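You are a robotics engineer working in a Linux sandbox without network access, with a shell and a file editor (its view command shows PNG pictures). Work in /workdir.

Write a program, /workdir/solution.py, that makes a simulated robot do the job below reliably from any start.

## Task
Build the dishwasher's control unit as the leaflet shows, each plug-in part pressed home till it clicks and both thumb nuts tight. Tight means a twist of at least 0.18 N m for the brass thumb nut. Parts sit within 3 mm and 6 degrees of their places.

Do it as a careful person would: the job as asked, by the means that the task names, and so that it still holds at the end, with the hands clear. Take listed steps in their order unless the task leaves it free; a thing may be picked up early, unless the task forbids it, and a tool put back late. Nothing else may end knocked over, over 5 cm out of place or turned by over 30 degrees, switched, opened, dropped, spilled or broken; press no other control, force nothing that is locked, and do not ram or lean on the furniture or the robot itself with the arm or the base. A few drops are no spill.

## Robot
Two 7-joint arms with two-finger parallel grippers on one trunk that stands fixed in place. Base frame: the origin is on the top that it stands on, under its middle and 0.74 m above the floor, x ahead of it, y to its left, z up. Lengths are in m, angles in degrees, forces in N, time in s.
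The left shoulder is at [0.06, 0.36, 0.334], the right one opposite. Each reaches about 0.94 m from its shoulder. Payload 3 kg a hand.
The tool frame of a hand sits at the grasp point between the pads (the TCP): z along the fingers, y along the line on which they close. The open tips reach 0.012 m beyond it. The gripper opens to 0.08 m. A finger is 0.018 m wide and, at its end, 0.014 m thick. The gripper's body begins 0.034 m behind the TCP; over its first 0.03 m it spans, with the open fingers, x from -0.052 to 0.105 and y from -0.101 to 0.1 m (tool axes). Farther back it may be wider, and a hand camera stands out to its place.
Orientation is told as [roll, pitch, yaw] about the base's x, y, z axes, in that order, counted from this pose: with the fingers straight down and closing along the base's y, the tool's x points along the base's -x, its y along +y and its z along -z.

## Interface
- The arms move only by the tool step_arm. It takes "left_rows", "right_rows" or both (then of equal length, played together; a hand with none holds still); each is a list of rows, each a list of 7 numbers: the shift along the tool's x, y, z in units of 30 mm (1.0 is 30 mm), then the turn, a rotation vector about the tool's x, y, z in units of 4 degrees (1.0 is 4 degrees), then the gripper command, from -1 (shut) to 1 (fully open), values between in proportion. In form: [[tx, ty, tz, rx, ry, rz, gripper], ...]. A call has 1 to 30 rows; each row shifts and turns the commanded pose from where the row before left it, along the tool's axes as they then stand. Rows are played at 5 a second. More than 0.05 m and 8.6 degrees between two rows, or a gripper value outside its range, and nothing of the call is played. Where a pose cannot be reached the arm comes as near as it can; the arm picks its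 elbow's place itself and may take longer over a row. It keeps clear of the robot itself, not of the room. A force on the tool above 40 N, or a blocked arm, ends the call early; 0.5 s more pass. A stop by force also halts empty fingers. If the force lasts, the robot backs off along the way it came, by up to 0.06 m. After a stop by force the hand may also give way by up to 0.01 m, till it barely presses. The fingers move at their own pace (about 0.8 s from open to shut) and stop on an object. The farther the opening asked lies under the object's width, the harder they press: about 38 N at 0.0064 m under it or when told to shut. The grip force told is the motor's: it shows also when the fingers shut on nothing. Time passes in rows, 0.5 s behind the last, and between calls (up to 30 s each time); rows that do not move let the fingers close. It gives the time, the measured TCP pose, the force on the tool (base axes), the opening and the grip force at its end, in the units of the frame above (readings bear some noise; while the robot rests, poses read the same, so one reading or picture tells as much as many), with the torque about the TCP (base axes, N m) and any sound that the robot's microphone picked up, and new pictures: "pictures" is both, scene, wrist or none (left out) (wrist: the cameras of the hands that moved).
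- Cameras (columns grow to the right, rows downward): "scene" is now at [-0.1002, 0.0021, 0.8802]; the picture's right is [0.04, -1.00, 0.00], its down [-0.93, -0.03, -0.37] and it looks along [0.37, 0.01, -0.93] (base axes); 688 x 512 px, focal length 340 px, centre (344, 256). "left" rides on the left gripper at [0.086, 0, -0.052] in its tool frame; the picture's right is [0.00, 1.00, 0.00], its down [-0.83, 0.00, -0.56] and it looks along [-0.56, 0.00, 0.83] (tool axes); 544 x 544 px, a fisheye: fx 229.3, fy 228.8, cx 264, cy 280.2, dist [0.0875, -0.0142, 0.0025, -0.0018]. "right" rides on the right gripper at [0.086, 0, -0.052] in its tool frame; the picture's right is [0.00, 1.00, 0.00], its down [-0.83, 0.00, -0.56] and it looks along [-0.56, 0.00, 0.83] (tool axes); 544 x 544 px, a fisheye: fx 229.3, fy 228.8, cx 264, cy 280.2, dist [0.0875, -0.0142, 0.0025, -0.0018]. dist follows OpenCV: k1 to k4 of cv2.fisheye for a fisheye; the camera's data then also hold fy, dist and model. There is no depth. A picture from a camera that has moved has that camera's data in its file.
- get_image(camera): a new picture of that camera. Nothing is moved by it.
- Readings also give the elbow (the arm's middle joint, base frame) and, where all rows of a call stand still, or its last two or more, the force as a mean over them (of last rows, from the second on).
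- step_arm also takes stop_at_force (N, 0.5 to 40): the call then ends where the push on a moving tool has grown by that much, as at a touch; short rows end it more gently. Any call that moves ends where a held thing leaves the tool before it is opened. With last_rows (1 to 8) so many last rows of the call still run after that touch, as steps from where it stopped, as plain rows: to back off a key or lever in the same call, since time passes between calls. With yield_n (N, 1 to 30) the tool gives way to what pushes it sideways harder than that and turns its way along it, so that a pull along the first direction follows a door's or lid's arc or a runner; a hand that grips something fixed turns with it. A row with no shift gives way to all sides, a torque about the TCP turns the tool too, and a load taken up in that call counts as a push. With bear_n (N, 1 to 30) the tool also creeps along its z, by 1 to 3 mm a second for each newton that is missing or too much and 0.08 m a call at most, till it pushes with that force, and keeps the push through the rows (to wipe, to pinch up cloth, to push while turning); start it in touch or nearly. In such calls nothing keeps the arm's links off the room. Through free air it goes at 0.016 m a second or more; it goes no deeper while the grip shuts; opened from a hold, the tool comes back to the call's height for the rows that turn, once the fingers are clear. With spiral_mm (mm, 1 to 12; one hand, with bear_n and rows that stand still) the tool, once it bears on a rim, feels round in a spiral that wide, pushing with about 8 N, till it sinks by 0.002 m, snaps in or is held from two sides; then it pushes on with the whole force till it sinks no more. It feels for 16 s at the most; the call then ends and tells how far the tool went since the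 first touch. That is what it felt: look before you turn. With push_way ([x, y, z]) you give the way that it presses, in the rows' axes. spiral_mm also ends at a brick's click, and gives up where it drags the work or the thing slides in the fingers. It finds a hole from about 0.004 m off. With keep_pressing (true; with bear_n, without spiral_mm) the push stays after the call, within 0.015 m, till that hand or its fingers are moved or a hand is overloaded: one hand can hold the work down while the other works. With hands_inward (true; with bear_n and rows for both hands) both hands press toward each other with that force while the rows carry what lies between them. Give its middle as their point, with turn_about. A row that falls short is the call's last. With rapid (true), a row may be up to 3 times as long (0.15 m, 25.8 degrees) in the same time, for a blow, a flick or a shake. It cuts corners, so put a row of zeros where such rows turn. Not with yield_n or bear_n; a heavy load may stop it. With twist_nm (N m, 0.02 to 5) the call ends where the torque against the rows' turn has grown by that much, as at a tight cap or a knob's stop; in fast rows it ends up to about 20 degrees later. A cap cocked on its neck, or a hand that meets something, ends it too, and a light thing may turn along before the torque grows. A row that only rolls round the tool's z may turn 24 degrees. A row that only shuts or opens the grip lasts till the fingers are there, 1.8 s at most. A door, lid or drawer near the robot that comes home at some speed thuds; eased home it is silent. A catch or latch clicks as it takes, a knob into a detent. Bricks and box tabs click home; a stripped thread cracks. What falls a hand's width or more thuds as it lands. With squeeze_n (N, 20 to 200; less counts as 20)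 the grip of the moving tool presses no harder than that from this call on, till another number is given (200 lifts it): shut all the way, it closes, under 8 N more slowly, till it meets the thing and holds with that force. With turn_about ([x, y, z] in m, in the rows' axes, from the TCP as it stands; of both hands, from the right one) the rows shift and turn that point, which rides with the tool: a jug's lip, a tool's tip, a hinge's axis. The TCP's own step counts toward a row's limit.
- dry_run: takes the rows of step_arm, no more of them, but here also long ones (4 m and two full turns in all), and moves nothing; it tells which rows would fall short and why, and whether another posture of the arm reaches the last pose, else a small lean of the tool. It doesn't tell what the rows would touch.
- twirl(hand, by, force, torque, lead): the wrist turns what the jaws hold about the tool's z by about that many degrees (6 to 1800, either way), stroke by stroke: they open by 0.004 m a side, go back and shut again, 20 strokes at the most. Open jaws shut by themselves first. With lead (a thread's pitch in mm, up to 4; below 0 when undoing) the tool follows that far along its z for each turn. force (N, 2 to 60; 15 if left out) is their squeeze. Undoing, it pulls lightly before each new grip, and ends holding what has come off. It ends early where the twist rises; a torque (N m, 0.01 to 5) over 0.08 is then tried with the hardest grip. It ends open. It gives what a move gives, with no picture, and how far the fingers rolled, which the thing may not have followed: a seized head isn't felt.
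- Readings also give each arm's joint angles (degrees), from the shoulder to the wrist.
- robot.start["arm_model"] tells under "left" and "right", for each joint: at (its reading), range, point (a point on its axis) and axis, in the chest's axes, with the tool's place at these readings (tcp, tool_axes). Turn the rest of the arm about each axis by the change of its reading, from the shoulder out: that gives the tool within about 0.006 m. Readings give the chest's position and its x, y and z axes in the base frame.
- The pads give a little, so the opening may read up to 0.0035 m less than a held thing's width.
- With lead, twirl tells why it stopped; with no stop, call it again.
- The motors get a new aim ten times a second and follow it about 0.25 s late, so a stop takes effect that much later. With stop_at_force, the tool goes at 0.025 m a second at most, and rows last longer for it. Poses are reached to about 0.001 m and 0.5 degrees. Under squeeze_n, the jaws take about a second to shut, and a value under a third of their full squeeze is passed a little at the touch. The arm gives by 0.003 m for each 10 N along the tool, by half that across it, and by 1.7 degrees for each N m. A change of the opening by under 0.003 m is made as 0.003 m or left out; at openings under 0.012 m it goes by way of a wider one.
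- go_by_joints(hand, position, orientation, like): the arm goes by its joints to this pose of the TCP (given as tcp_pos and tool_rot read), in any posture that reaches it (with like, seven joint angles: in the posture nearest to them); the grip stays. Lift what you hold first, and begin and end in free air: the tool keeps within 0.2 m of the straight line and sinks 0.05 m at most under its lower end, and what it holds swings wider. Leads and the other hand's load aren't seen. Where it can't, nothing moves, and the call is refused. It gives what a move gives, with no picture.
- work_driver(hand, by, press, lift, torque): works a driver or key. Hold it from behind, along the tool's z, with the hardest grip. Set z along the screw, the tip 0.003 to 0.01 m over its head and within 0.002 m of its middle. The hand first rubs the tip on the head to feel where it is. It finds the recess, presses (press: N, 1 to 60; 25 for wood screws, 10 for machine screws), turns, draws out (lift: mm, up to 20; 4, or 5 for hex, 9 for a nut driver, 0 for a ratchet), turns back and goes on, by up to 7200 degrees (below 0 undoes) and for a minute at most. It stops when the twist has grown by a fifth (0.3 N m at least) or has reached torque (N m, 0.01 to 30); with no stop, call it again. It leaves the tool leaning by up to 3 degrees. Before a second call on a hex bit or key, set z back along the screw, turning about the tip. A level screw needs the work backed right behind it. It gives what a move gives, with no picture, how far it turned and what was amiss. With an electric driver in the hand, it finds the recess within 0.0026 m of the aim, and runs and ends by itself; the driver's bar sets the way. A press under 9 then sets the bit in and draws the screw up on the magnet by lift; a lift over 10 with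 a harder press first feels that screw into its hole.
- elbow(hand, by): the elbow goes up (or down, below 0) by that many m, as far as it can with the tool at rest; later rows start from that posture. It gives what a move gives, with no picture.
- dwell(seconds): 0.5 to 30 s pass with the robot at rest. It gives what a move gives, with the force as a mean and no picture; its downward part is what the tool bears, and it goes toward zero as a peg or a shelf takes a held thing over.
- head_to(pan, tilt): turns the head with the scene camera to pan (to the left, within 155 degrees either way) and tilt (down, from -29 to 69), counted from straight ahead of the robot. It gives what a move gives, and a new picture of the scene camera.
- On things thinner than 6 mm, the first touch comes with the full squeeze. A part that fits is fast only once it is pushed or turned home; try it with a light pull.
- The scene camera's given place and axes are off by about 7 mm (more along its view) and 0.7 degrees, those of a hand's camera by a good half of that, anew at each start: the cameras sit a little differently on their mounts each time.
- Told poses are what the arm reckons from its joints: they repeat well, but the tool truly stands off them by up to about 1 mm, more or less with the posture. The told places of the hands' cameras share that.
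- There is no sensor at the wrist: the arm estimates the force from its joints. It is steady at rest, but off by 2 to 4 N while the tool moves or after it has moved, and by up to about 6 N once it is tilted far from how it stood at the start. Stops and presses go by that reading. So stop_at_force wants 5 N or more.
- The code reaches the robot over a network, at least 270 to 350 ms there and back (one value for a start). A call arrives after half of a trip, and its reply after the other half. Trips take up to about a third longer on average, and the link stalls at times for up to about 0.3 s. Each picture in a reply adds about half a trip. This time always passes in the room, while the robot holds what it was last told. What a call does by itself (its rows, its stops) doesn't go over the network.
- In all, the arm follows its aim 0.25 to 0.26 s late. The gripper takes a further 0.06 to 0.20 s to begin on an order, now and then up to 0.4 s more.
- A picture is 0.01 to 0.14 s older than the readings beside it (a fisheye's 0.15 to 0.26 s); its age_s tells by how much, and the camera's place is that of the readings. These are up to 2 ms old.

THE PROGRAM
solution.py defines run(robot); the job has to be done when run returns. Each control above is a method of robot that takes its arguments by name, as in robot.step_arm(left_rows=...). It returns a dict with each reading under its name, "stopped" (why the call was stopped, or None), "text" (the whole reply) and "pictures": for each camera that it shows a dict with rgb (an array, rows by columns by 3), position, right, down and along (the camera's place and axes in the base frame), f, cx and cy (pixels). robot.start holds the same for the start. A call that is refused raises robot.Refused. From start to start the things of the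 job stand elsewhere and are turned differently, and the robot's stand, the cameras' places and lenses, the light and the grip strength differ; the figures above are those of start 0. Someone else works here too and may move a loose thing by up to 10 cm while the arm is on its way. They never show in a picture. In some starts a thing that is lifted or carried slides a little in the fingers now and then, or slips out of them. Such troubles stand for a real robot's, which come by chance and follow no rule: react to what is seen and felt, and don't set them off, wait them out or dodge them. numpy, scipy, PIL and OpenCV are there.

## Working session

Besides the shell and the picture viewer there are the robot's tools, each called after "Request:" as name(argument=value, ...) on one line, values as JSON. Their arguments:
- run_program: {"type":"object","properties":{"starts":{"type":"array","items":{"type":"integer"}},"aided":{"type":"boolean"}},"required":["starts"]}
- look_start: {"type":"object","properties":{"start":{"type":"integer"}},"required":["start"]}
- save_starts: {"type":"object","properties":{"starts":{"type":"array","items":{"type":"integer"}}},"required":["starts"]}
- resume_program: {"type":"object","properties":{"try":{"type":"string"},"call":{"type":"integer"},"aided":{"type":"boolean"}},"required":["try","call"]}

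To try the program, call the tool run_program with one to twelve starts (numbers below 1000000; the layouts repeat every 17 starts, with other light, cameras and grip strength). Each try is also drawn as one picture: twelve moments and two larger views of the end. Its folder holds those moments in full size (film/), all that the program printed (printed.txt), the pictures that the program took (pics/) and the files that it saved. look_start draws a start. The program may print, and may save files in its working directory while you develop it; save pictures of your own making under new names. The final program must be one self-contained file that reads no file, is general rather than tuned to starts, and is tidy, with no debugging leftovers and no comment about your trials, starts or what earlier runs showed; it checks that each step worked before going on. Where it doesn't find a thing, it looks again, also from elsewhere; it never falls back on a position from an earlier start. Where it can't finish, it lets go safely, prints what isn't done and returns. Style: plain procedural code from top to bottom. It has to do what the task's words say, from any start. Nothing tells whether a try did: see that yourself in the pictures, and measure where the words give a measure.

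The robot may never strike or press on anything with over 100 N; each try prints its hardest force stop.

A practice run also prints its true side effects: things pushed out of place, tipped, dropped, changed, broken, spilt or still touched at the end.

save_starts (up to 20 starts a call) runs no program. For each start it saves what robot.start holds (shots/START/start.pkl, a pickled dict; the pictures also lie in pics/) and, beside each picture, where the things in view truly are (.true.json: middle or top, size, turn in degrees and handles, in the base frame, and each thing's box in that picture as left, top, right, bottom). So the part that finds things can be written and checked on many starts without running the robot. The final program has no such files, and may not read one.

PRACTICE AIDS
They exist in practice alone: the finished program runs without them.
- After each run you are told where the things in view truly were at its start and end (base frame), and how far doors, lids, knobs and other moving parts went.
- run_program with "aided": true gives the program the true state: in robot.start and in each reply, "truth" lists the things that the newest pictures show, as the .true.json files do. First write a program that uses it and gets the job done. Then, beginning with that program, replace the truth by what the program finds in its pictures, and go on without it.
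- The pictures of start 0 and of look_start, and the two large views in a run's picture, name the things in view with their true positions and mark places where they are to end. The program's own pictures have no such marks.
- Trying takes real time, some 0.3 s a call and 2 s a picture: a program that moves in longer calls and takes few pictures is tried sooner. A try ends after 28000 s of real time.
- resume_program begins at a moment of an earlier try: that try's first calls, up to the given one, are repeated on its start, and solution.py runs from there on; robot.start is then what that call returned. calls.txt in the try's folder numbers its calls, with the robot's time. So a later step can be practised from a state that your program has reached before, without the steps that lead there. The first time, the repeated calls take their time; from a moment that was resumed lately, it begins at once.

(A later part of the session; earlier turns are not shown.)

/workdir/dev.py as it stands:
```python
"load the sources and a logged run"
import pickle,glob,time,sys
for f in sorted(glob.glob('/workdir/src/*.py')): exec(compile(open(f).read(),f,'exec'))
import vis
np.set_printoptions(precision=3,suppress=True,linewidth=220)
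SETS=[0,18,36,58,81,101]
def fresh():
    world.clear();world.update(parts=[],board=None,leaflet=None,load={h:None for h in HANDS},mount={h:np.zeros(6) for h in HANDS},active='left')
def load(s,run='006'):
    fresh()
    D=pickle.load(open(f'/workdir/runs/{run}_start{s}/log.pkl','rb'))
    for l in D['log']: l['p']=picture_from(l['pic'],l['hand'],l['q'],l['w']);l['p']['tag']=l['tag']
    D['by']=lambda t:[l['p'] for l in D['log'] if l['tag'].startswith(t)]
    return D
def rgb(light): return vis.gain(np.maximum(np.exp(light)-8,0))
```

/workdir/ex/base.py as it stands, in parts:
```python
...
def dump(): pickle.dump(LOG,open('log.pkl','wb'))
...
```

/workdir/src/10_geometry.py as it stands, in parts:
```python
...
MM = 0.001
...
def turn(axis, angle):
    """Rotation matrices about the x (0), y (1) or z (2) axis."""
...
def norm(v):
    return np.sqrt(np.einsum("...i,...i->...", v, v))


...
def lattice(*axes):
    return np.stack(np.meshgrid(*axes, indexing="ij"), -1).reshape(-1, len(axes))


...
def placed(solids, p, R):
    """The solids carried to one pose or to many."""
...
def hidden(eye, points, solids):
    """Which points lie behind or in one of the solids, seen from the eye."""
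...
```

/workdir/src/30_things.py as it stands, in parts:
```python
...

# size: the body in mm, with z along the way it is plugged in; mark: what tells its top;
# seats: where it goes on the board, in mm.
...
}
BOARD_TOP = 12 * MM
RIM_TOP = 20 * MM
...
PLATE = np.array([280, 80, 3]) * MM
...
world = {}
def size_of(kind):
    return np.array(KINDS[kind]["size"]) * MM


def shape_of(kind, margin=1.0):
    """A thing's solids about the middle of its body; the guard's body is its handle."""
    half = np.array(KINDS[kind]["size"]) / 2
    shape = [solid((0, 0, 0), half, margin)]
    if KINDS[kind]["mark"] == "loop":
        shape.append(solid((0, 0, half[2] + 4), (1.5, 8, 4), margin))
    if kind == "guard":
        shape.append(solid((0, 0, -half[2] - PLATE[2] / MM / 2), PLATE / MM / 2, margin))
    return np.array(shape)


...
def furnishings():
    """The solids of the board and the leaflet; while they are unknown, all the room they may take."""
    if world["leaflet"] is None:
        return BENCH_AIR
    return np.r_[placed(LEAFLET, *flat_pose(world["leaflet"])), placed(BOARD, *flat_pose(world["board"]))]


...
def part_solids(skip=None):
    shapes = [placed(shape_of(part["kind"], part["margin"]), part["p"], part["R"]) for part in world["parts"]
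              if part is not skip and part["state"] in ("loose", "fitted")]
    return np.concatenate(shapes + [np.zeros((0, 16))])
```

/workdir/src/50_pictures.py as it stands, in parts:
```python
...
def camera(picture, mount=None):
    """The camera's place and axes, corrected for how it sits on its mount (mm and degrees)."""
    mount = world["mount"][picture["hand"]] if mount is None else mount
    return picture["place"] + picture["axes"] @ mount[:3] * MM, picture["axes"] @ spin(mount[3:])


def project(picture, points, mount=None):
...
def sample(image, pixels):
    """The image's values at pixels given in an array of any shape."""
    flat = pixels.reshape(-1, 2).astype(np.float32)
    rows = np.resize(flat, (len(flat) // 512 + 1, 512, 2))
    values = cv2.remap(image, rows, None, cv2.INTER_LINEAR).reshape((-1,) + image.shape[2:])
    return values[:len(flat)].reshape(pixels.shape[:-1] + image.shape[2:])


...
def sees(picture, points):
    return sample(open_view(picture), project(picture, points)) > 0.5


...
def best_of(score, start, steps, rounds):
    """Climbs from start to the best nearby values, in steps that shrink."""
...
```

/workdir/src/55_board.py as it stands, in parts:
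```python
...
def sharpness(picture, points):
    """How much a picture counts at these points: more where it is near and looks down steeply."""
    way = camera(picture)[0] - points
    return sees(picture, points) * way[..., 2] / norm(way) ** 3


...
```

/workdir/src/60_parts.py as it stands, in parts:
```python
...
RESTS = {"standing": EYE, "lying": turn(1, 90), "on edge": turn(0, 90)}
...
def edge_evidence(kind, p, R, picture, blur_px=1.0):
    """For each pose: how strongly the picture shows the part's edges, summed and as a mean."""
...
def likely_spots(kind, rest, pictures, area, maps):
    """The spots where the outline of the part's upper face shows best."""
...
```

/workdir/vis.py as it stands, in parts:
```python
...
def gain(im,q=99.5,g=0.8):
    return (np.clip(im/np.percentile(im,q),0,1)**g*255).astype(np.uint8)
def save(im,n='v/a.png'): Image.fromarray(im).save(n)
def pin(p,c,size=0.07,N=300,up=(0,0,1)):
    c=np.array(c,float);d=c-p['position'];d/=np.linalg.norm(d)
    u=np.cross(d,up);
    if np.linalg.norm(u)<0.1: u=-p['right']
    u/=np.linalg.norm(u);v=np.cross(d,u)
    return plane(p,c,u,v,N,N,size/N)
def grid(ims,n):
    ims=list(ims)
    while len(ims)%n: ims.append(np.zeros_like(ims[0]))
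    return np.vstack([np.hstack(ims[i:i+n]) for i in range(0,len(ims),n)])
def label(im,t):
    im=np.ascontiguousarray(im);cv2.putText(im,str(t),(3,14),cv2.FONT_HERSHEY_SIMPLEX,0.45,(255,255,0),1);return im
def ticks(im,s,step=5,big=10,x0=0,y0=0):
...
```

View /workdir/v/a.png

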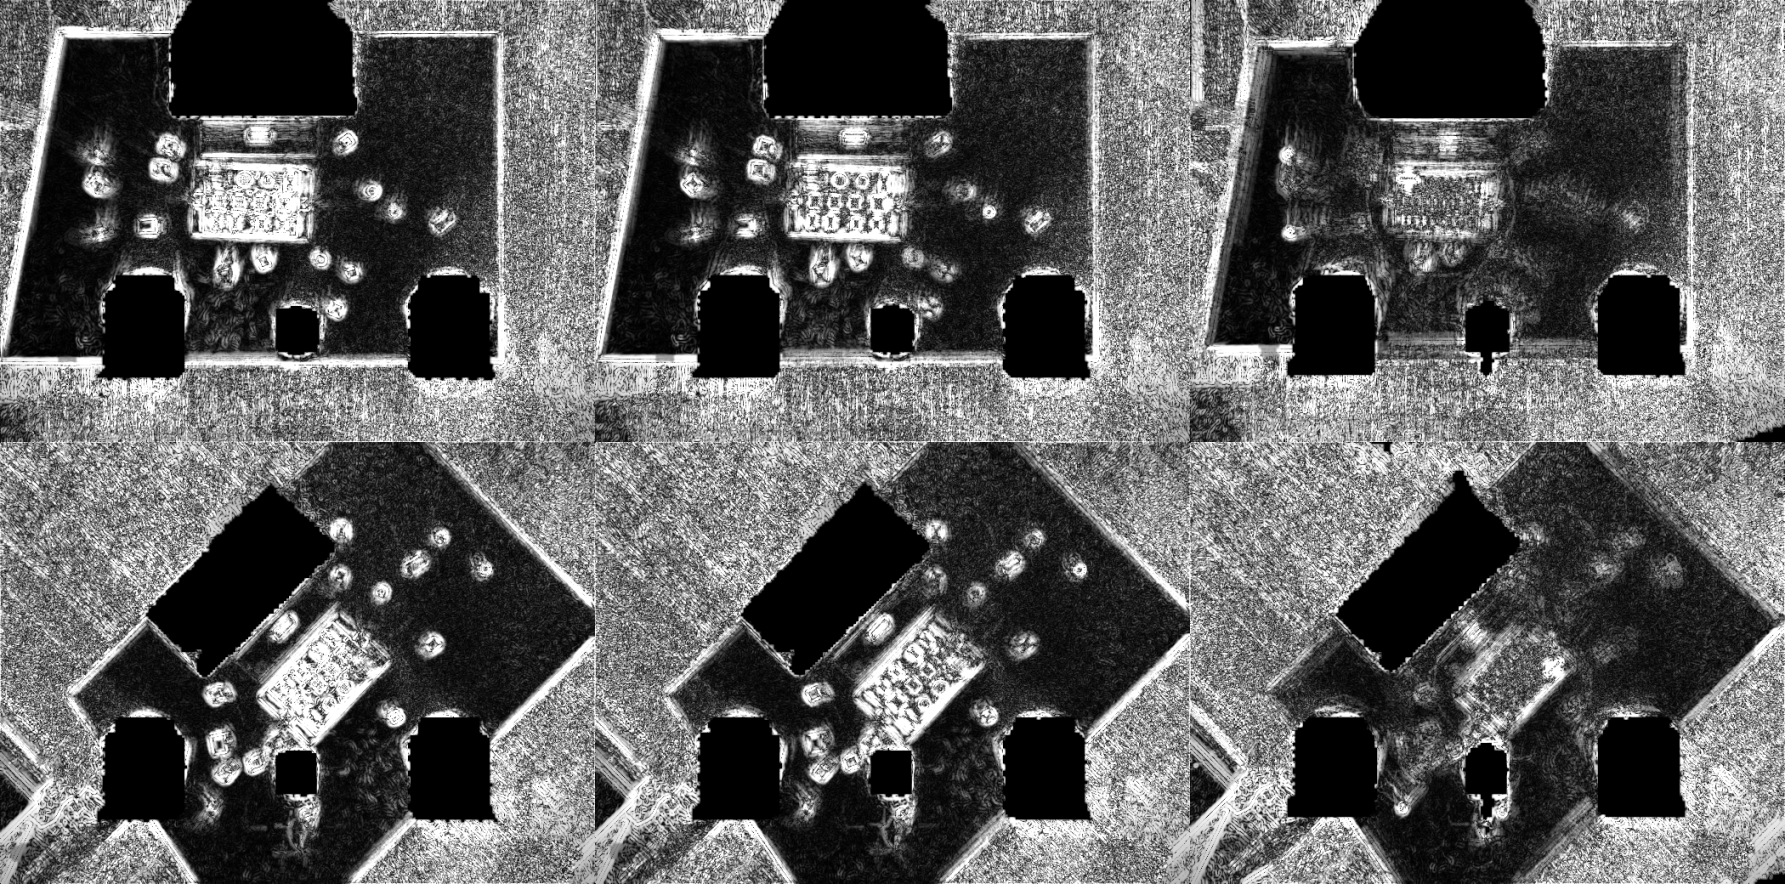

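```bash
cd /workdir && python3 - <<'E'
s=open('src/30_things.py').read()
a=s.index("# size: the body");b=s.index("BOARD_TOP =")
s=s[:a]+'''# size: the body in mm, with z along the way it is plugged in; seats: where it goes on the board, in mm;
# mark: what tells its top; tint: red less green, blue less green and brightness against the table (logs).
KINDS = {
    "buzzer": dict(size=(22, 22, 20), round=True, seats=[(36, 52)], mark="disc", tint=(0.04, 0.02, -0.4)),
    "capacitor": dict(size=(28, 28, 44), round=True, seats=[(-18, 52)], mark="lid", tint=(0.29, 0.76, -0.45)),
    "program module": dict(size=(16, 42, 32), round=False, seats=[(88, 50)], mark="print", tint=(0, 0.06, 0.3)),
    "small relay": dict(size=(20, 28, 26), round=False, seats=[(-76, 0), (-28, 0), (20, 0)], mark="print",
                        tint=(0.02, 0.05, -1.2)),
    "heater relay": dict(size=(28, 32, 30), round=False, seats=[(78, 0)], mark="print", tint=(0.66, -0.68, -0.1)),
    "yellow fuse": dict(size=(13, 28, 24), round=False, seats=[(-36, -50)], mark="print", tint=(0.15, -0.97, 0.3)),
    "red fuse": dict(size=(13, 28, 24), round=False, seats=[(-80, -50)], mark="print", tint=(1.4, -0.09, -0.5)),
    "blue jumper": dict(size=(15, 23, 22), round=False, seats=[(74, -50)], mark="loop", tint=(-0.47, 0.7, -0.3)),
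    "white jumper": dict(size=(15, 23, 22), round=False, seats=[(26, -50)], mark="loop", tint=(0.06, 0, 0.6)),
    "spacer": dict(size=(17.5, 17.5, 52), round=True, seats=[(-127, 0), (127, 0)], mark=None, tint=(0.02, 0, 0.35)),
    "guard": dict(size=(50, 12, 21), round=False, seats=[(0, 0)], mark=None, tint=(0, 0.05, -1.1)),
    "thumb nut": dict(size=(25.5, 25.5, 13), round=True, seats=[(-127, 0), (127, 0)], mark=None,
                      tint=(0.35, -0.68, -0.6)),
}
'''+s[b:]
open('src/30_things.py','w').write(s)
s=open('src/60_parts.py').read()
s+='''def resting(kind, rest, spots):
    """The poses of a part that rests on the table in this way at each spot."""
    height = (abs(rest) @ size_of(kind))[2] / 2 + PLATE[2] * (kind == "guard")
    return np.c_[spots[:, :2], np.full(len(spots), height)], turn(2, spots[:, 2]) @ rest


def clearest(pictures, p, count):
    weights = np.array([sharpness(picture, p[None])[0] for picture in pictures])
    return [pictures[i] for i in np.argsort(-weights)[:count] if weights[i] > 0.25 * weights.max()]


def colour_miss(kind, p, R, pictures):
    """How far the colour there is from the part's, in units of its usual scatter."""
    tints = [t for t in (tint(picture, p, R, size_of(kind) / 2) for picture in pictures) if t is not None]
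    usual = np.array(KINDS[kind]["tint"])
    scatter = np.r_[np.full(2, 0.07 + 0.16 * norm(usual[:2])), 0.6 if kind == "buzzer" else 0.35]
    return norm((np.median(tints, 0) - usual) / scatter) if tints else 9.0


def fit_spot(kind, rest, spot, pictures, reach=0.003):
    """Shifts and turns a resting part till its edges fit best. Gives the spot and their mean strength."""
    def strength(spots, blur_px=1.0):
        sums, lengths = np.sum([edge_evidence(kind, *resting(kind, rest, spots), picture, blur_px)
                                for picture in pictures], 0)
        return sums / (lengths + 5)

    turning = 0 if KINDS[kind]["round"] and abs(rest[2, 2]) > 0.5 else 1
    shifts = np.arange(-reach, reach + 1e-6, 0.0015)
    spots = spot + lattice(shifts, shifts, np.arange(-8, 9, 4) if turning else [0])
    return best_of(strength, spots[strength(spots, 1.6).argmax()], [0.0006, 0.0006, 2 * turning], 3)


'''
open('src/60_parts.py','w').write(s)
E
cat > t3.py <<'E'
exec(open('dev.py').read())
CAL=pickle.load(open('cal.pkl','rb'));ST={}
for s in SETS:
    D=load(s);world.update(CAL[s]);t=time.time();maps={};out=[];P=D['by']('survey')+D['by']('board')
    for k in KINDS:
        rest='standing' if k in('buzzer','heater relay','spacer','guard','thumb nut') else 'lying'
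        B=likely_spots(k,rest,P,WORK_AREA,maps);sc=world['dev']
        for b,e in list(zip(B,sc))[:80 if k=='capacitor' else 16]:
            (p,),(R,)=resting(k,RESTS[rest],b[None]);V=clearest(P,p,6)
            c=colour_miss(k,p,R,V)
            if c>4: continue
            b2,q=fit_spot(k,RESTS[rest],b,V[:4],.0045)
            T=min(D['parts'],key=lambda x:norm(x['p'][:2]-b2[:2]));d=norm(T['p'][:2]-b2[:2])*1e3
            ST.setdefault(k,[]).append((s,T['kind'] if d<12 else '-',e,c,q,d))
    print(s,round(time.time()-t,1))
for k,v in ST.items():
    T=np.array([x[2:] for x in v if x[1]==k]);print('%-14s'%k,len(T),'true top>%.2f col<%.1f q %.2f-%.2f d<%.1f'%(T[:,0].min(),T[:,1].max(),T[:,2].min(),T[:,2].max(),T[:,3].max()),' false:',' '.join('%s:%.2f/%.1f/%.1f'%(x[1][:3],*x[2:5]) for x in sorted([x for x in v if x[1]!=k],key=lambda x:-(x[2]-.1*x[3]))[:6]))
E
python3 t3.py
```

```text
0 12.5
18 12.7
36 13.3
58 18.6
81 17.9
101 17.7
buzzer         6 true top>0.49 col<2.5 q 1.78-2.20 d<4.8  false: sma:0.48/1.3/1.1 sma:0.40/1.4/1.5 sma:0.45/2.1/1.5 -:0.32/0.8/0.9 -:0.31/0.7/0.9 -:0.30/0.6/0.8
capacitor      6 true top>0.25 col<0.8 q 1.33-1.70 d<2.1  false: blu:0.38/2.6/0.9 blu:0.46/4.0/0.9 sma:0.43/4.0/1.1 blu:0.39/3.7/0.8 blu:0.32/3.0/1.1 blu:0.32/3.2/0.9
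program module 6 true top>0.56 col<0.6 q 1.65-1.93 d<2.2  false: whi:0.52/0.8/0.8 whi:0.50/0.9/1.5 -:0.45/1.0/1.0 -:0.45/1.0/1.1 -:0.43/0.9/1.0 -:0.37/0.9/0.9
small relay    18 true top>0.37 col<2.4 q 1.78-2.33 d<2.9  false: gua:0.39/1.3/1.1 -:0.36/1.4/1.0 -:0.34/1.2/1.2 gua:0.36/1.5/1.1 -:0.36/1.7/1.0 buz:0.39/2.1/1.3
heater relay   6 true top>0.52 col<2.1 q 1.69-2.04 d<1.8  false: -:0.40/2.7/0.9 -:0.29/2.0/1.1 -:0.29/2.2/0.9 yel:0.34/2.9/1.3 yel:0.31/2.8/1.1 yel:0.31/2.9/1.3
yellow fuse    6 true top>0.58 col<0.6 q 1.72-2.14 d<3.2  false: hea:0.45/3.1/1.1 thu:0.41/2.8/1.5 -:0.47/3.5/1.4 thu:0.41/3.0/1.5 thu:0.38/2.8/1.4 -:0.39/2.9/1.4
red fuse       6 true top>0.63 col<0.9 q 1.63-2.15 d<2.7  false: hea:0.45/3.5/1.1 hea:0.34/4.0/1.1
blue jumper    6 true top>0.47 col<1.4 q 1.49-1.83 d<6.4  false: sma:0.52/3.9/1.7 -:0.39/3.6/0.9 sma:0.39/3.9/1.9 -:0.38/3.8/0.9 -:0.35/3.5/0.9 -:0.36/3.7/1.0
white jumper   6 true top>0.49 col<1.0 q 1.56-2.29 d<6.1  false: pro:0.42/1.3/0.9 pro:0.40/1.2/0.9 pro:0.36/1.0/1.4 pro:0.37/1.1/1.0 pro:0.36/1.2/0.9 pro:0.39/1.6/1.0
spacer         12 true top>0.48 col<1.6 q 1.37-1.98 d<7.0  false: buz:0.44/1.4/1.1 -:0.41/1.2/0.7 -:0.40/1.3/1.0 -:0.38/1.1/0.8 -:0.33/0.8/1.0 -:0.43/1.9/0.9
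guard          6 true top>0.48 col<1.4 q 1.87-2.26 d<3.1  false: -:0.49/0.3/1.5 -:0.46/2.0/1.2 sma:0.31/0.7/1.0 -:0.38/1.5/1.3 -:0.37/1.9/1.1 spa:0.33/2.0/1.4
thumb nut      9 true top>0.49 col<1.8 q 1.66-2.05 d<2.5  false: -:0.64/1.3/1.9 -:0.54/0.7/1.6 -:0.51/0.7/1.7 yel:0.46/2.9/1.6 buz:0.52/4.0/1.7 yel:0.39/2.8/1.5
```

```bash
cd /workdir && cat > t3.py <<'E'
exec(open('dev.py').read())
from scipy.optimize import minimize
CAL=pickle.load(open('cal.pkl','rb'));SZ={};FIT={}
for s in SETS:
    D=load(s);world.update(CAL[s])
    for n,pt in enumerate(D['parts']):
        k=pt['kind'];lying=pt['x']['tilt']>45;rest=RESTS['lying' if lying else 'standing']
        if s==58 and k=='blue jumper': continue
        V=clearest(D['by']('part')+D['by']('board'),pt['p'],4)
        b,q=max([fit_spot(k,rest,np.r_[pt['p'][:2],pt['x']['yaw']],V,.0075)],key=lambda x:x[1])
        FIT[s,n]=b
        old=KINDS[k]['size']
        def f(x):
            sz=np.array(old)+x[3:]
            if KINDS[k]['round']: sz[1]=sz[0]
            KINDS[k]['size']=sz
            a,l=np.sum([edge_evidence(k,*resting(k,rest,(b+x[:3]*[MM,MM,1])[None]),p) for p in V],0);return -(a/(l+5))[0]
        r=minimize(f,np.zeros(6),method='Nelder-Mead',options=dict(initial_simplex=np.r_[np.zeros((1,6)),np.eye(6)*.8],maxfev=200));KINDS[k]['size']=old
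        SZ.setdefault(k,[]).append(np.r_[old+r.x[3:],(b[:2]-pt['p'][:2])@turn(2,b[2])[:2,:2]*1e3,norm(b[:2]-pt['p'][:2])*1e3,(b[2]-pt['x']['yaw']+90)%180-90,q])
np.set_printoptions(precision=1)
for k,v in SZ.items(): v=np.array(v);print('%-15s'%k,np.median(v[:,:3],0),v[:,:3].std(0),'off',v[:,5].round(1)[:9],'yaw',abs(v[:,6]).max().round(1),'q',v[:,7].min().round(2))
pickle.dump(FIT,open('fit.pkl','wb'))
E
python3 t3.py; cat > t4.py <<'E'
exec(open('dev.py').read())
CAL=pickle.load(open('cal.pkl','rb'));FIT=pickle.load(open('fit.pkl','rb'));ims=[]
for s in SETS:
    D=load(s);world.update(CAL[s])
    for k in ('red fuse','yellow fuse','program module','small relay','capacitor'):
        n=[i for i,p in enumerate(D['parts']) if p['kind']==k][0]
        (p,),(R,)=resting(k,RESTS['lying'],FIT[s,n][None]);h=size_of(k)/2
        for e in (1,-1):
            c=p+R[:,2]*h[2]*e
            def qual(pic): w=camera(pic)[0]-c;return (w@R[:,2]*e)/norm(w)**2*sees(pic,c[None])[0]
            pic=max(D['by'](''),key=qual)
            g=lattice(np.linspace(-.016,.016,120),np.linspace(-.024,.024,180),[0]).reshape(120,180,3)
            im=np.exp(sample(pic['light'],project(pic,c+g@R.T)))-8
            ims.append(vis.label((np.clip(im/np.median(im[50:70,50:130].max(-1))*.55,0,1)**.8*255).astype(np.uint8),'%d %.1f'%(s,qual(pic))))
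vis.save(vis.grid(ims,10))
E
python3 t4.py
```

```text
spacer          [17.9 17.9 51.6] [0.8 0.5 0.5] off [0.4 0.5 1.1 0.9 0.9 1.7 0.7 0.4 0.3] yaw 0.0 q 1.17
guard           [51.  11.4 20.5] [0.4 0.8 0.8] off [0.3 1.3 0.2 0.9 1.5 1.2] yaw 1.0 q 2.01
small relay     [19.2 26.8 26.1] [0.4 0.4 0.5] off [0.6 0.8 0.6 1.  1.7 0.8 2.3 1.5 2.1] yaw 2.0 q 1.61
heater relay    [27.7 31.7 30.3] [0.3 0.5 0.5] off [0.8 0.3 0.5 1.  0.8 1.1] yaw 1.5 q 1.64
red fuse        [12.3 27.  23.8] [0.5 0.5 0.4] off [0.5 1.1 0.5 0.6 1.4 1.5] yaw 1.5 q 1.75
yellow fuse     [12.  28.1 25.1] [0.7 0.2 0.4] off [1.1 1.3 0.9 0.6 1.5 1.3] yaw 2.5 q 1.57
white jumper    [14.6 23.  21.8] [0.4 0.2 0.2] off [5.4 5.8 3.6 5.  3.6 5.6] yaw 2.0 q 1.62
blue jumper     [14.5 22.3 21.4] [0.3 0.3 0.4] off [4.9 4.7 5.4 2.9 4.4] yaw 1.5 q 1.69
program module  [15.1 41.9 31.9] [0.6 0.3 0.3] off [0.4 0.3 0.5 1.2 0.8 1.4] yaw 0.5 q 1.46
capacitor       [27.1 29.1 43.2] [0.4 0.3 0.5] off [1.5 1.4 1.2 0.4 1.5 2. ] yaw 1.5 q 1.39
buzzer          [20.8 22.6 19.7] [0.3 0.5 0.5] off [1.1 0.9 2.  1.5 1.7 1.5] yaw 0.0 q 1.56
thumb nut       [25.1 26.2 12.2] [0.6 0.4 0.7] off [1.1 0.6 1.  1.2 2.  1.1 1.3 1.  1. ] yaw 0.0 q 1.61
```

View /workdir/v/a.png

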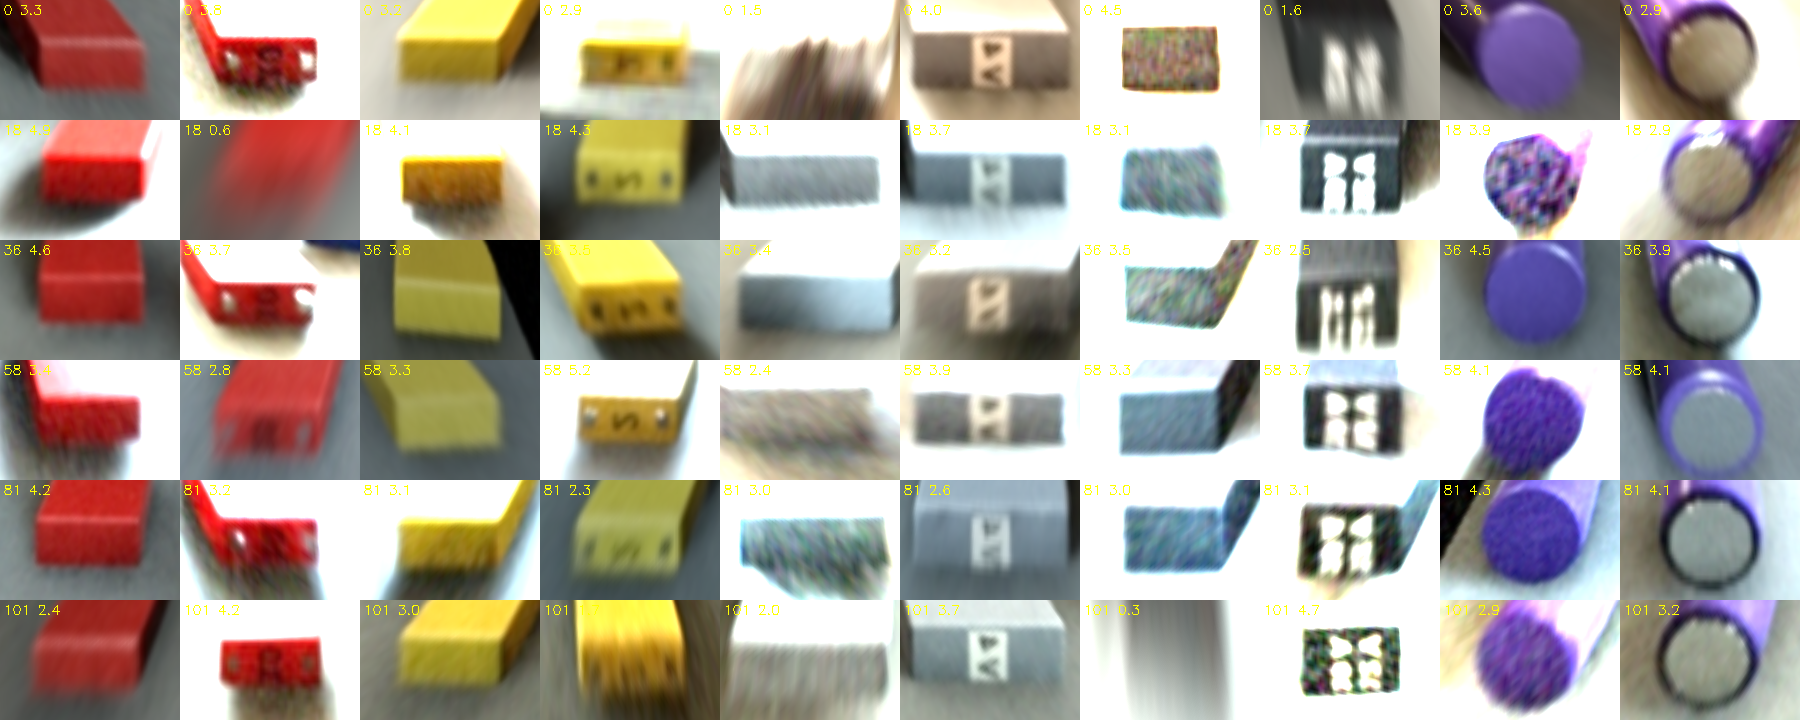

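```bash
cd /workdir && cat > t4.py <<'E'
exec(open('dev.py').read())
CAL=pickle.load(open('cal.pkl','rb'));FIT=pickle.load(open('fit.pkl','rb'));ims=[]
for s in (0,36,81):
    D=load(s);world.update(CAL[s])
    for k in ('heater relay','buzzer','thumb nut','spacer','guard','white jumper','blue jumper'):
        n=[i for i,p in enumerate(D['parts']) if p['kind']==k][0];ly='jumper' in k
        (p,),(R,)=resting(k,RESTS['lying' if ly else 'standing'],FIT[s,n][None]);h=size_of(k)/2
        pic=clearest(D['by'](''),p,1)[0]
        if k in('heater relay','buzzer') or ly:
            g=lattice(np.linspace(-.025,.025,250),np.linspace(-.025,.025,250),[0]).reshape(250,250,3)
            X=p+(g[...,[2,1,0]] if ly else g+[0,0,h[2]])@R.T
            ims.append(vis.ticks(rgb(sample(pic['light'],project(pic,X))),.2))
        else:
            e,A=camera(pic);l=[l for l in D['log'] if l['p'] is pic][0]
            ims.append(vis.gain(vis.pin(dict(l['pic'],position=e,right=A[:,0],down=A[:,1],along=A[:,2]),p,.045 if 'nut' in k else .08,250)))
vis.save(vis.grid(ims,7))
E
python3 t4.py
```

```text
(no output)
```

View /workdir/v/a.png

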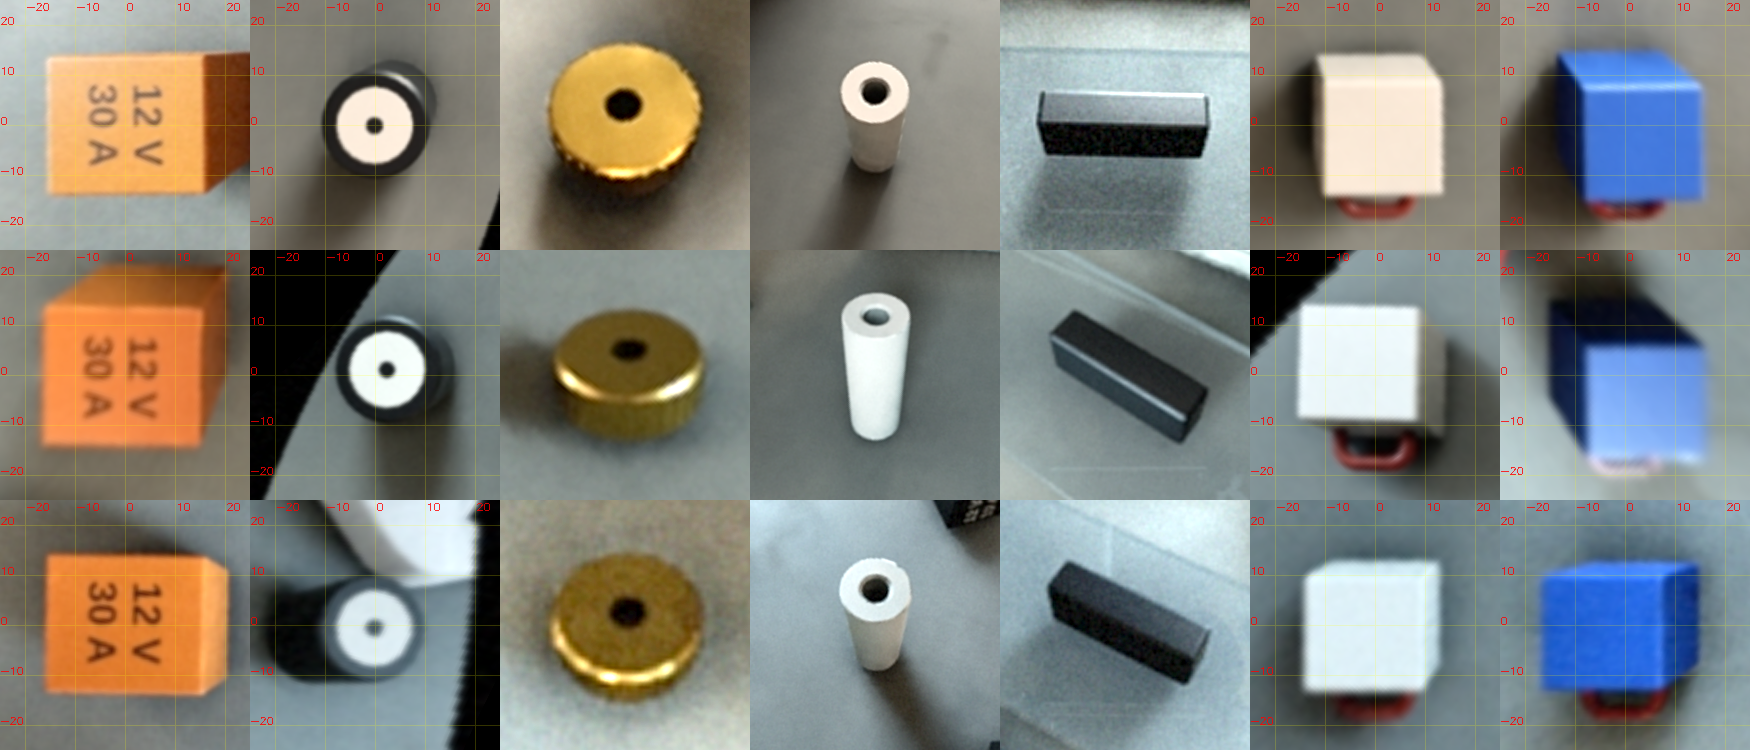

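```bash
cd /workdir && python3 - <<'E'
s=open('src/30_things.py').read()
a=s.index("# size: the body");b=s.index("BOARD_TOP =")
s=s[:a]+'''# What tells a part's top: the colour at the places "on" against that at "off" (mm to either side of its
# middle, "proud" of its face), weighed so that it comes to about 1 for the top and 0 for a plain face.
DISC = dict(on=(4, 5), off=(9.3,), proud=0, gain=(0.3, 0.3, 0.3), base=0)
LID = dict(on=(0, 4), off=(22, 26), proud=0, gain=(0, 1.5, -1.5), base=1)
LABEL = dict(on=(0, 2, 3.5), off=(10, 13), proud=0, gain=(1.2, 1.2, 1.2), base=0)
WHITE_PRINT = dict(on=(3, 4, 5), off=(9.5, 10.5), proud=0, gain=(0.7, 0.7, 0.7), base=0)
DARK_PRINT = dict(on=(3.5, 4.5, 5.5), off=(0, 10), proud=0, gain=(-7, 0, 0), base=0)
NUMBER = dict(on=(0, 1, 2), off=(5.5, 6.5), proud=0, gain=(-7, 0, 0), base=0)
LOOP = dict(on=(0, 2, 4), off=(13, 15), proud=6.5, gain=(2.5, -2.5, 0), base=0)

# size: the body in mm, with z along the way it is plugged in; seats: where it goes on the board, in mm;
# tint: red less green, blue less green and brightness against the table, as logarithms.
KINDS = {
    "buzzer": dict(size=(22, 22, 20), round=True, seats=[(36, 52)], mark=DISC, tint=(0.04, 0.02, -0.4)),
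    "capacitor": dict(size=(28, 28, 43.6), round=True, seats=[(-18, 52)], mark=LID, tint=(0.29, 0.76, -0.45)),
    "program module": dict(size=(15.6, 42, 32), round=False, seats=[(88, 50)], mark=LABEL, tint=(0, 0.06, 0.3)),
    "small relay": dict(size=(19.6, 27.4, 26), round=False, seats=[(-76, 0), (-28, 0), (20, 0)], mark=WHITE_PRINT,
                        tint=(0.02, 0.05, -1.2)),
    "heater relay": dict(size=(28, 32, 30), round=False, seats=[(78, 0)], mark=DARK_PRINT, tint=(0.66, -0.68, -0.1)),
    "yellow fuse": dict(size=(12.6, 27.6, 24.4), round=False, seats=[(-36, -50)], mark=NUMBER,
                        tint=(0.15, -0.97, 0.3)),
    "red fuse": dict(size=(12.6, 27.6, 24.4), round=False, seats=[(-80, -50)], mark=NUMBER, tint=(1.4, -0.09, -0.5)),
    "blue jumper": dict(size=(14.8, 22.8, 21.8), round=False, seats=[(74, -50)], mark=LOOP, tint=(-0.47, 0.7, -0.3)),
    "white jumper": dict(size=(14.8, 22.8, 21.8), round=False, seats=[(26, -50)], mark=LOOP, tint=(0.06, 0, 0.6)),
    "spacer": dict(size=(17.6, 17.6, 52), round=True, seats=[(-127, 0), (127, 0)], mark=None, tint=(0.02, 0, 0.35)),
    "guard": dict(size=(51, 12, 21), round=False, seats=[(0, 0)], mark=None, tint=(0, 0.05, -1.1)),
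    "thumb nut": dict(size=(25.6, 25.6, 12.6), round=True, seats=[(-127, 0), (127, 0)], mark=None,
                      tint=(0.35, -0.68, -0.6)),
}
'''+s[b:]
s=s.replace('''["mark"] == "loop":''','''["mark"] is LOOP:''')
open('src/30_things.py','w').write(s)
s=open('src/60_parts.py').read()
s+='''def top_evidence(kind, p, R, picture):
    """How well the picture shows the place of the part's top, and how much it looks like the top (0 to 1)."""
    mark, half = KINDS[kind]["mark"], size_of(kind) / 2
    level = half[2] + mark["proud"] * MM
    rows = np.linspace(-0.4, 0.4, 5) * half[0] * (not mark["proud"] and not KINDS[kind]["round"])
    on, off = (p + lattice(rows, np.r_[mark[where], np.negative(mark[where])] * MM, [level]) @ R.T
               for where in ("on", "off"))
    eye = camera(picture)[0]
    way = eye - on.mean(0)
    if mark["proud"]:
        quality = 0.6 / norm(way) * (not hidden(eye, on, placed(shape_of(kind)[:1], p, R)).any())
    else:
        quality = way @ R[:, 2] / norm(way) ** 2
    colours = [sample(picture["light"], project(picture, points)).mean(0) for points in (on, off)]
    likeness = mark["base"] + np.dot(mark["gain"], colours[0] - colours[1])
    return np.clip((quality - 1.5) / 2, 0, 1) * sees(picture, on).all(), likeness


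'''
open('src/60_parts.py','w').write(s)
E
cat > t3.py <<'E'
exec(open('dev.py').read())
CAL=pickle.load(open('cal.pkl','rb'));FIT=pickle.load(open('fit.pkl','rb'));ST={}
for s in SETS:
    D=load(s);world.update(CAL[s])
    for n,pt in enumerate(D['parts']):
        k=pt['kind'];ly=pt['x']['tilt']>45
        if KINDS[k]['mark'] is None or (s,n) not in FIT: continue
        H=[]
        for qt in ((0,90) if ly and not KINDS[k]['round'] else (0,)):
            (p,),(R,)=resting(k,RESTS['lying' if ly else 'standing'],FIT[s,n][None]+[0,0,qt])
            for fl in (0,180):
                E=np.array([top_evidence(k,p,R@turn(1,fl),pic) for pic in D['by']('')]);E=E[E[:,0]>.2]
                H.append(((E[:,0]*(E[:,1].clip(0,1)-.45)).sum(),E,qt))
        H.sort(key=lambda h:-h[0]);d=ST.setdefault(k,dict(t=[],f=[],m=[]))
        d['t']+=list(H[0][1][:,1]);d['f']+=[e for h in H[1:] for e in h[1][:,1]];d['m'].append((round(H[0][0],1),round(H[1][0],1)) if H[0][2]==0 else 'Q')
np.set_printoptions(precision=2)
for k,d in ST.items(): print('%-15s'%k,len(d['t']),'top',np.percentile(d['t'],[0,10,50,100]),len(d['f']),'plain',np.percentile(d['f']+[0],[0,50,90,100]),[x if x=='Q' else float(round(x[0]-x[1],1)) for x in d['m']])
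E
python3 t3.py
```

```text
small relay     55 top [-0.01  0.92  1.99  3.93] 171 plain [-2.19 -0.02  0.09  2.16] [0.0, 2.3, 2.6, 1.1, 1.3, 0.3, 0.3, 1.2, 0.7, 1.7, 2.4, 1.3, 0.9, 0.8, 0.1, 3.1, 0.8, 0.2]
heater relay    61 top [-0.29  0.29  0.9   2.24] 0 plain [0. 0. 0. 0.] [4.3, 0.7, 1.9, 1.7, 2.9, 2.3]
red fuse        22 top [0.72 1.12 1.89 2.63] 72 plain [-1.28 -0.03  0.29  1.79] [2.1, 0.0, 2.1, 1.9, 1.4, 1.4]
yellow fuse     19 top [0.28 0.48 1.08 1.89] 60 plain [-0.29 -0.02  0.22  0.8 ] [1.4, 0.9, 0.5, 1.8, 0.2, 0.2]
white jumper    45 top [0.13 0.75 2.15 2.87] 92 plain [-0.17 -0.01  0.18  0.38] [2.4, 3.7, 1.8, 0.6, 5.9, 4.4]
blue jumper     36 top [0.69 1.1  2.04 3.26] 119 plain [-1.8  -0.04  0.12  0.39] [3.0, 3.9, 5.8, 5.5, 2.7]
program module  29 top [1.31 1.35 1.65 1.95] 53 plain [-3.56  0.    0.4   1.52] [2.0, 1.9, 1.0, 2.3, 0.3, 2.4]
capacitor       12 top [0.93 0.93 0.99 1.14] 26 plain [-0.53 -0.25  0.04  0.7 ] [1.3, 0.2, 2.8, 2.9, 2.4, 1.4]
buzzer          49 top [0.18 0.48 0.99 2.25] 0 plain [0. 0. 0. 0.] [3.1, 3.4, 2.5, 2.2, 0.8, 1.4]
```

```bash
cd /workdir && python3 - <<'E'
s=open('src/60_parts.py').read()
a=s.index("def top_evidence")
s=s[:a]+'''def top_evidence(kind, p, R, picture, others):
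    """How well the picture shows the place of the part's top, and how much it looks like the top (0 to 1)."""
    mark, half = KINDS[kind]["mark"], size_of(kind) / 2
    rows = np.linspace(-0.4, 0.4, 5) * half[0] * (not mark["proud"] and not KINDS[kind]["round"])
    on, left, right = (p + lattice(rows, np.multiply(places, MM), [half[2] + mark["proud"] * MM]) @ R.T for places in (
        np.r_[mark["on"], np.negative(mark["on"])], mark["off"], np.negative(mark["off"])))
    eye = camera(picture)[0]
    way = eye - on.mean(0)
    quality = (0.7 if mark["proud"] else way @ R[:, 2] / norm(way)) / norm(way)
    body = placed(shape_of(kind)[:1 if mark["proud"] else 0], p, R)
    if not sees(picture, on).all() or hidden(eye, on, np.r_[others, body]).any():
        return 0.0, 0.0
    on, left, right = (sample(picture["light"], project(picture, points)).mean(0) @ mark["gain"]
                       for points in (on, left, right))
    return np.clip((quality - 1.7) / 2, 0, 1), mark["base"] + on - max(left, right)


'''
open('src/60_parts.py','w').write(s)
E
cat > t3.py <<'E'
exec(open('dev.py').read())
CAL=pickle.load(open('cal.pkl','rb'));FIT=pickle.load(open('fit.pkl','rb'));ST={};ims=[]
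for s in SETS:
    D=load(s);world.update(CAL[s]);world['parts']=D['parts']
    for pt in D['parts']: pt['margin']=1
    for n,pt in enumerate(D['parts']):
        k=pt['kind'];ly=pt['x']['tilt']>45;others=np.r_[part_solids(pt),furnishings()]
        if KINDS[k]['mark'] is None or (s,n) not in FIT: continue
        H=[]
        for qt in ((0,90) if ly and not KINDS[k]['round'] else (0,)):
            (p,),(R,)=resting(k,RESTS['lying' if ly else 'standing'],FIT[s,n][None]+[0,0,qt])
            for fl in (0,180):
                E=np.array([(*top_evidence(k,p,R@turn(1,fl),pic,others),i) for i,pic in enumerate(D['by'](''))]);E=E[E[:,0]>.15]
                H.append(((E[:,0]*(E[:,1].clip(0,1)-.45)).sum(),E,qt,p,R@turn(1,fl)))
        H.sort(key=lambda h:-h[0]);d=ST.setdefault(k,dict(t=[],f=[],m=[]))
        d['t']+=list(H[0][1][:,1]);d['f']+=[e for h in H[1:] for e in h[1][:,1]];d['m'].append((round(H[0][0],1),round(H[1][0],1)) if H[0][2]==0 else 'Q')
        for j,h in enumerate(H):
            for w,e,i in h[1]:
                if (e<.3 if j==0 else e>.5) and ly:
                    g=lattice(np.linspace(-.016,.016,120),np.linspace(-.024,.024,180),[size_of(k)[2]/2]).reshape(120,180,3);pic=D['by']('')[int(i)]
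                    ims.append(vis.label(rgb(sample(pic['light'],project(pic,h[3]+g@h[4].T))),'%d %s %d w%.1f e%.1f'%(s,k[:3],j,w,e)))
np.set_printoptions(precision=2)
for k,d in ST.items(): print('%-15s'%k,len(d['t']),'top',np.percentile(d['t'],[0,10,50,100]),len(d['f']),'plain',np.percentile(d['f']+[0],[0,50,90,100]),[x if x=='Q' else float(round(x[0]-x[1],1)) for x in d['m']])
vis.save(vis.grid(ims,8))
E
python3 t3.py
```

```text
small relay     51 top [-1.22  1.12  1.96  3.54] 154 plain [-4.42 -0.12  0.02  0.13] [0.0, 1.9, 2.3, 1.0, 1.2, 0.3, 0.2, 1.0, 0.6, 1.6, 2.1, 1.0, 0.7, 0.9, 0.0, 2.7, 0.6, 0.0]
heater relay    55 top [-0.42  0.3   0.87  2.19] 0 plain [0. 0. 0. 0.] [3.9, 0.7, 1.4, 1.5, 2.6, 1.9]
red fuse        18 top [0.91 1.2  1.8  2.31] 62 plain [-0.9  -0.19  0.1   0.38] [1.7, 0.0, 1.8, 1.0, 1.2, 1.3]
yellow fuse     11 top [0.24 0.35 0.88 1.7 ] 66 plain [-0.73 -0.16  0.16  0.61] [0.8, 'Q', 0.4, 1.5, 0.1, 0.2]
white jumper    53 top [0.09 0.75 1.91 2.66] 118 plain [-0.38 -0.03  0.07  0.33] [2.6, 4.2, 1.9, 0.9, 7.0, 5.3]
blue jumper     47 top [-0.03  1.02  1.79  3.21] 126 plain [-1.85 -0.11 -0.    0.19] [3.1, 4.6, 7.2, 6.4, 3.3]
program module  27 top [1.12 1.14 1.49 1.95] 48 plain [-1.71 -0.16  0.05  0.48] [1.8, 1.9, 0.9, 1.7, 0.5, 2.0]
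capacitor       11 top [0.8  0.86 0.91 1.  ] 22 plain [-0.69 -0.32 -0.1   0.59] [0.9, 0.2, 2.2, 2.7, 2.0, 1.1]
buzzer          44 top [-0.08  0.26  0.8   2.21] 0 plain [0. 0. 0. 0.] [2.1, 2.0, 1.7, 0.5, 0.5, 1.3]
```

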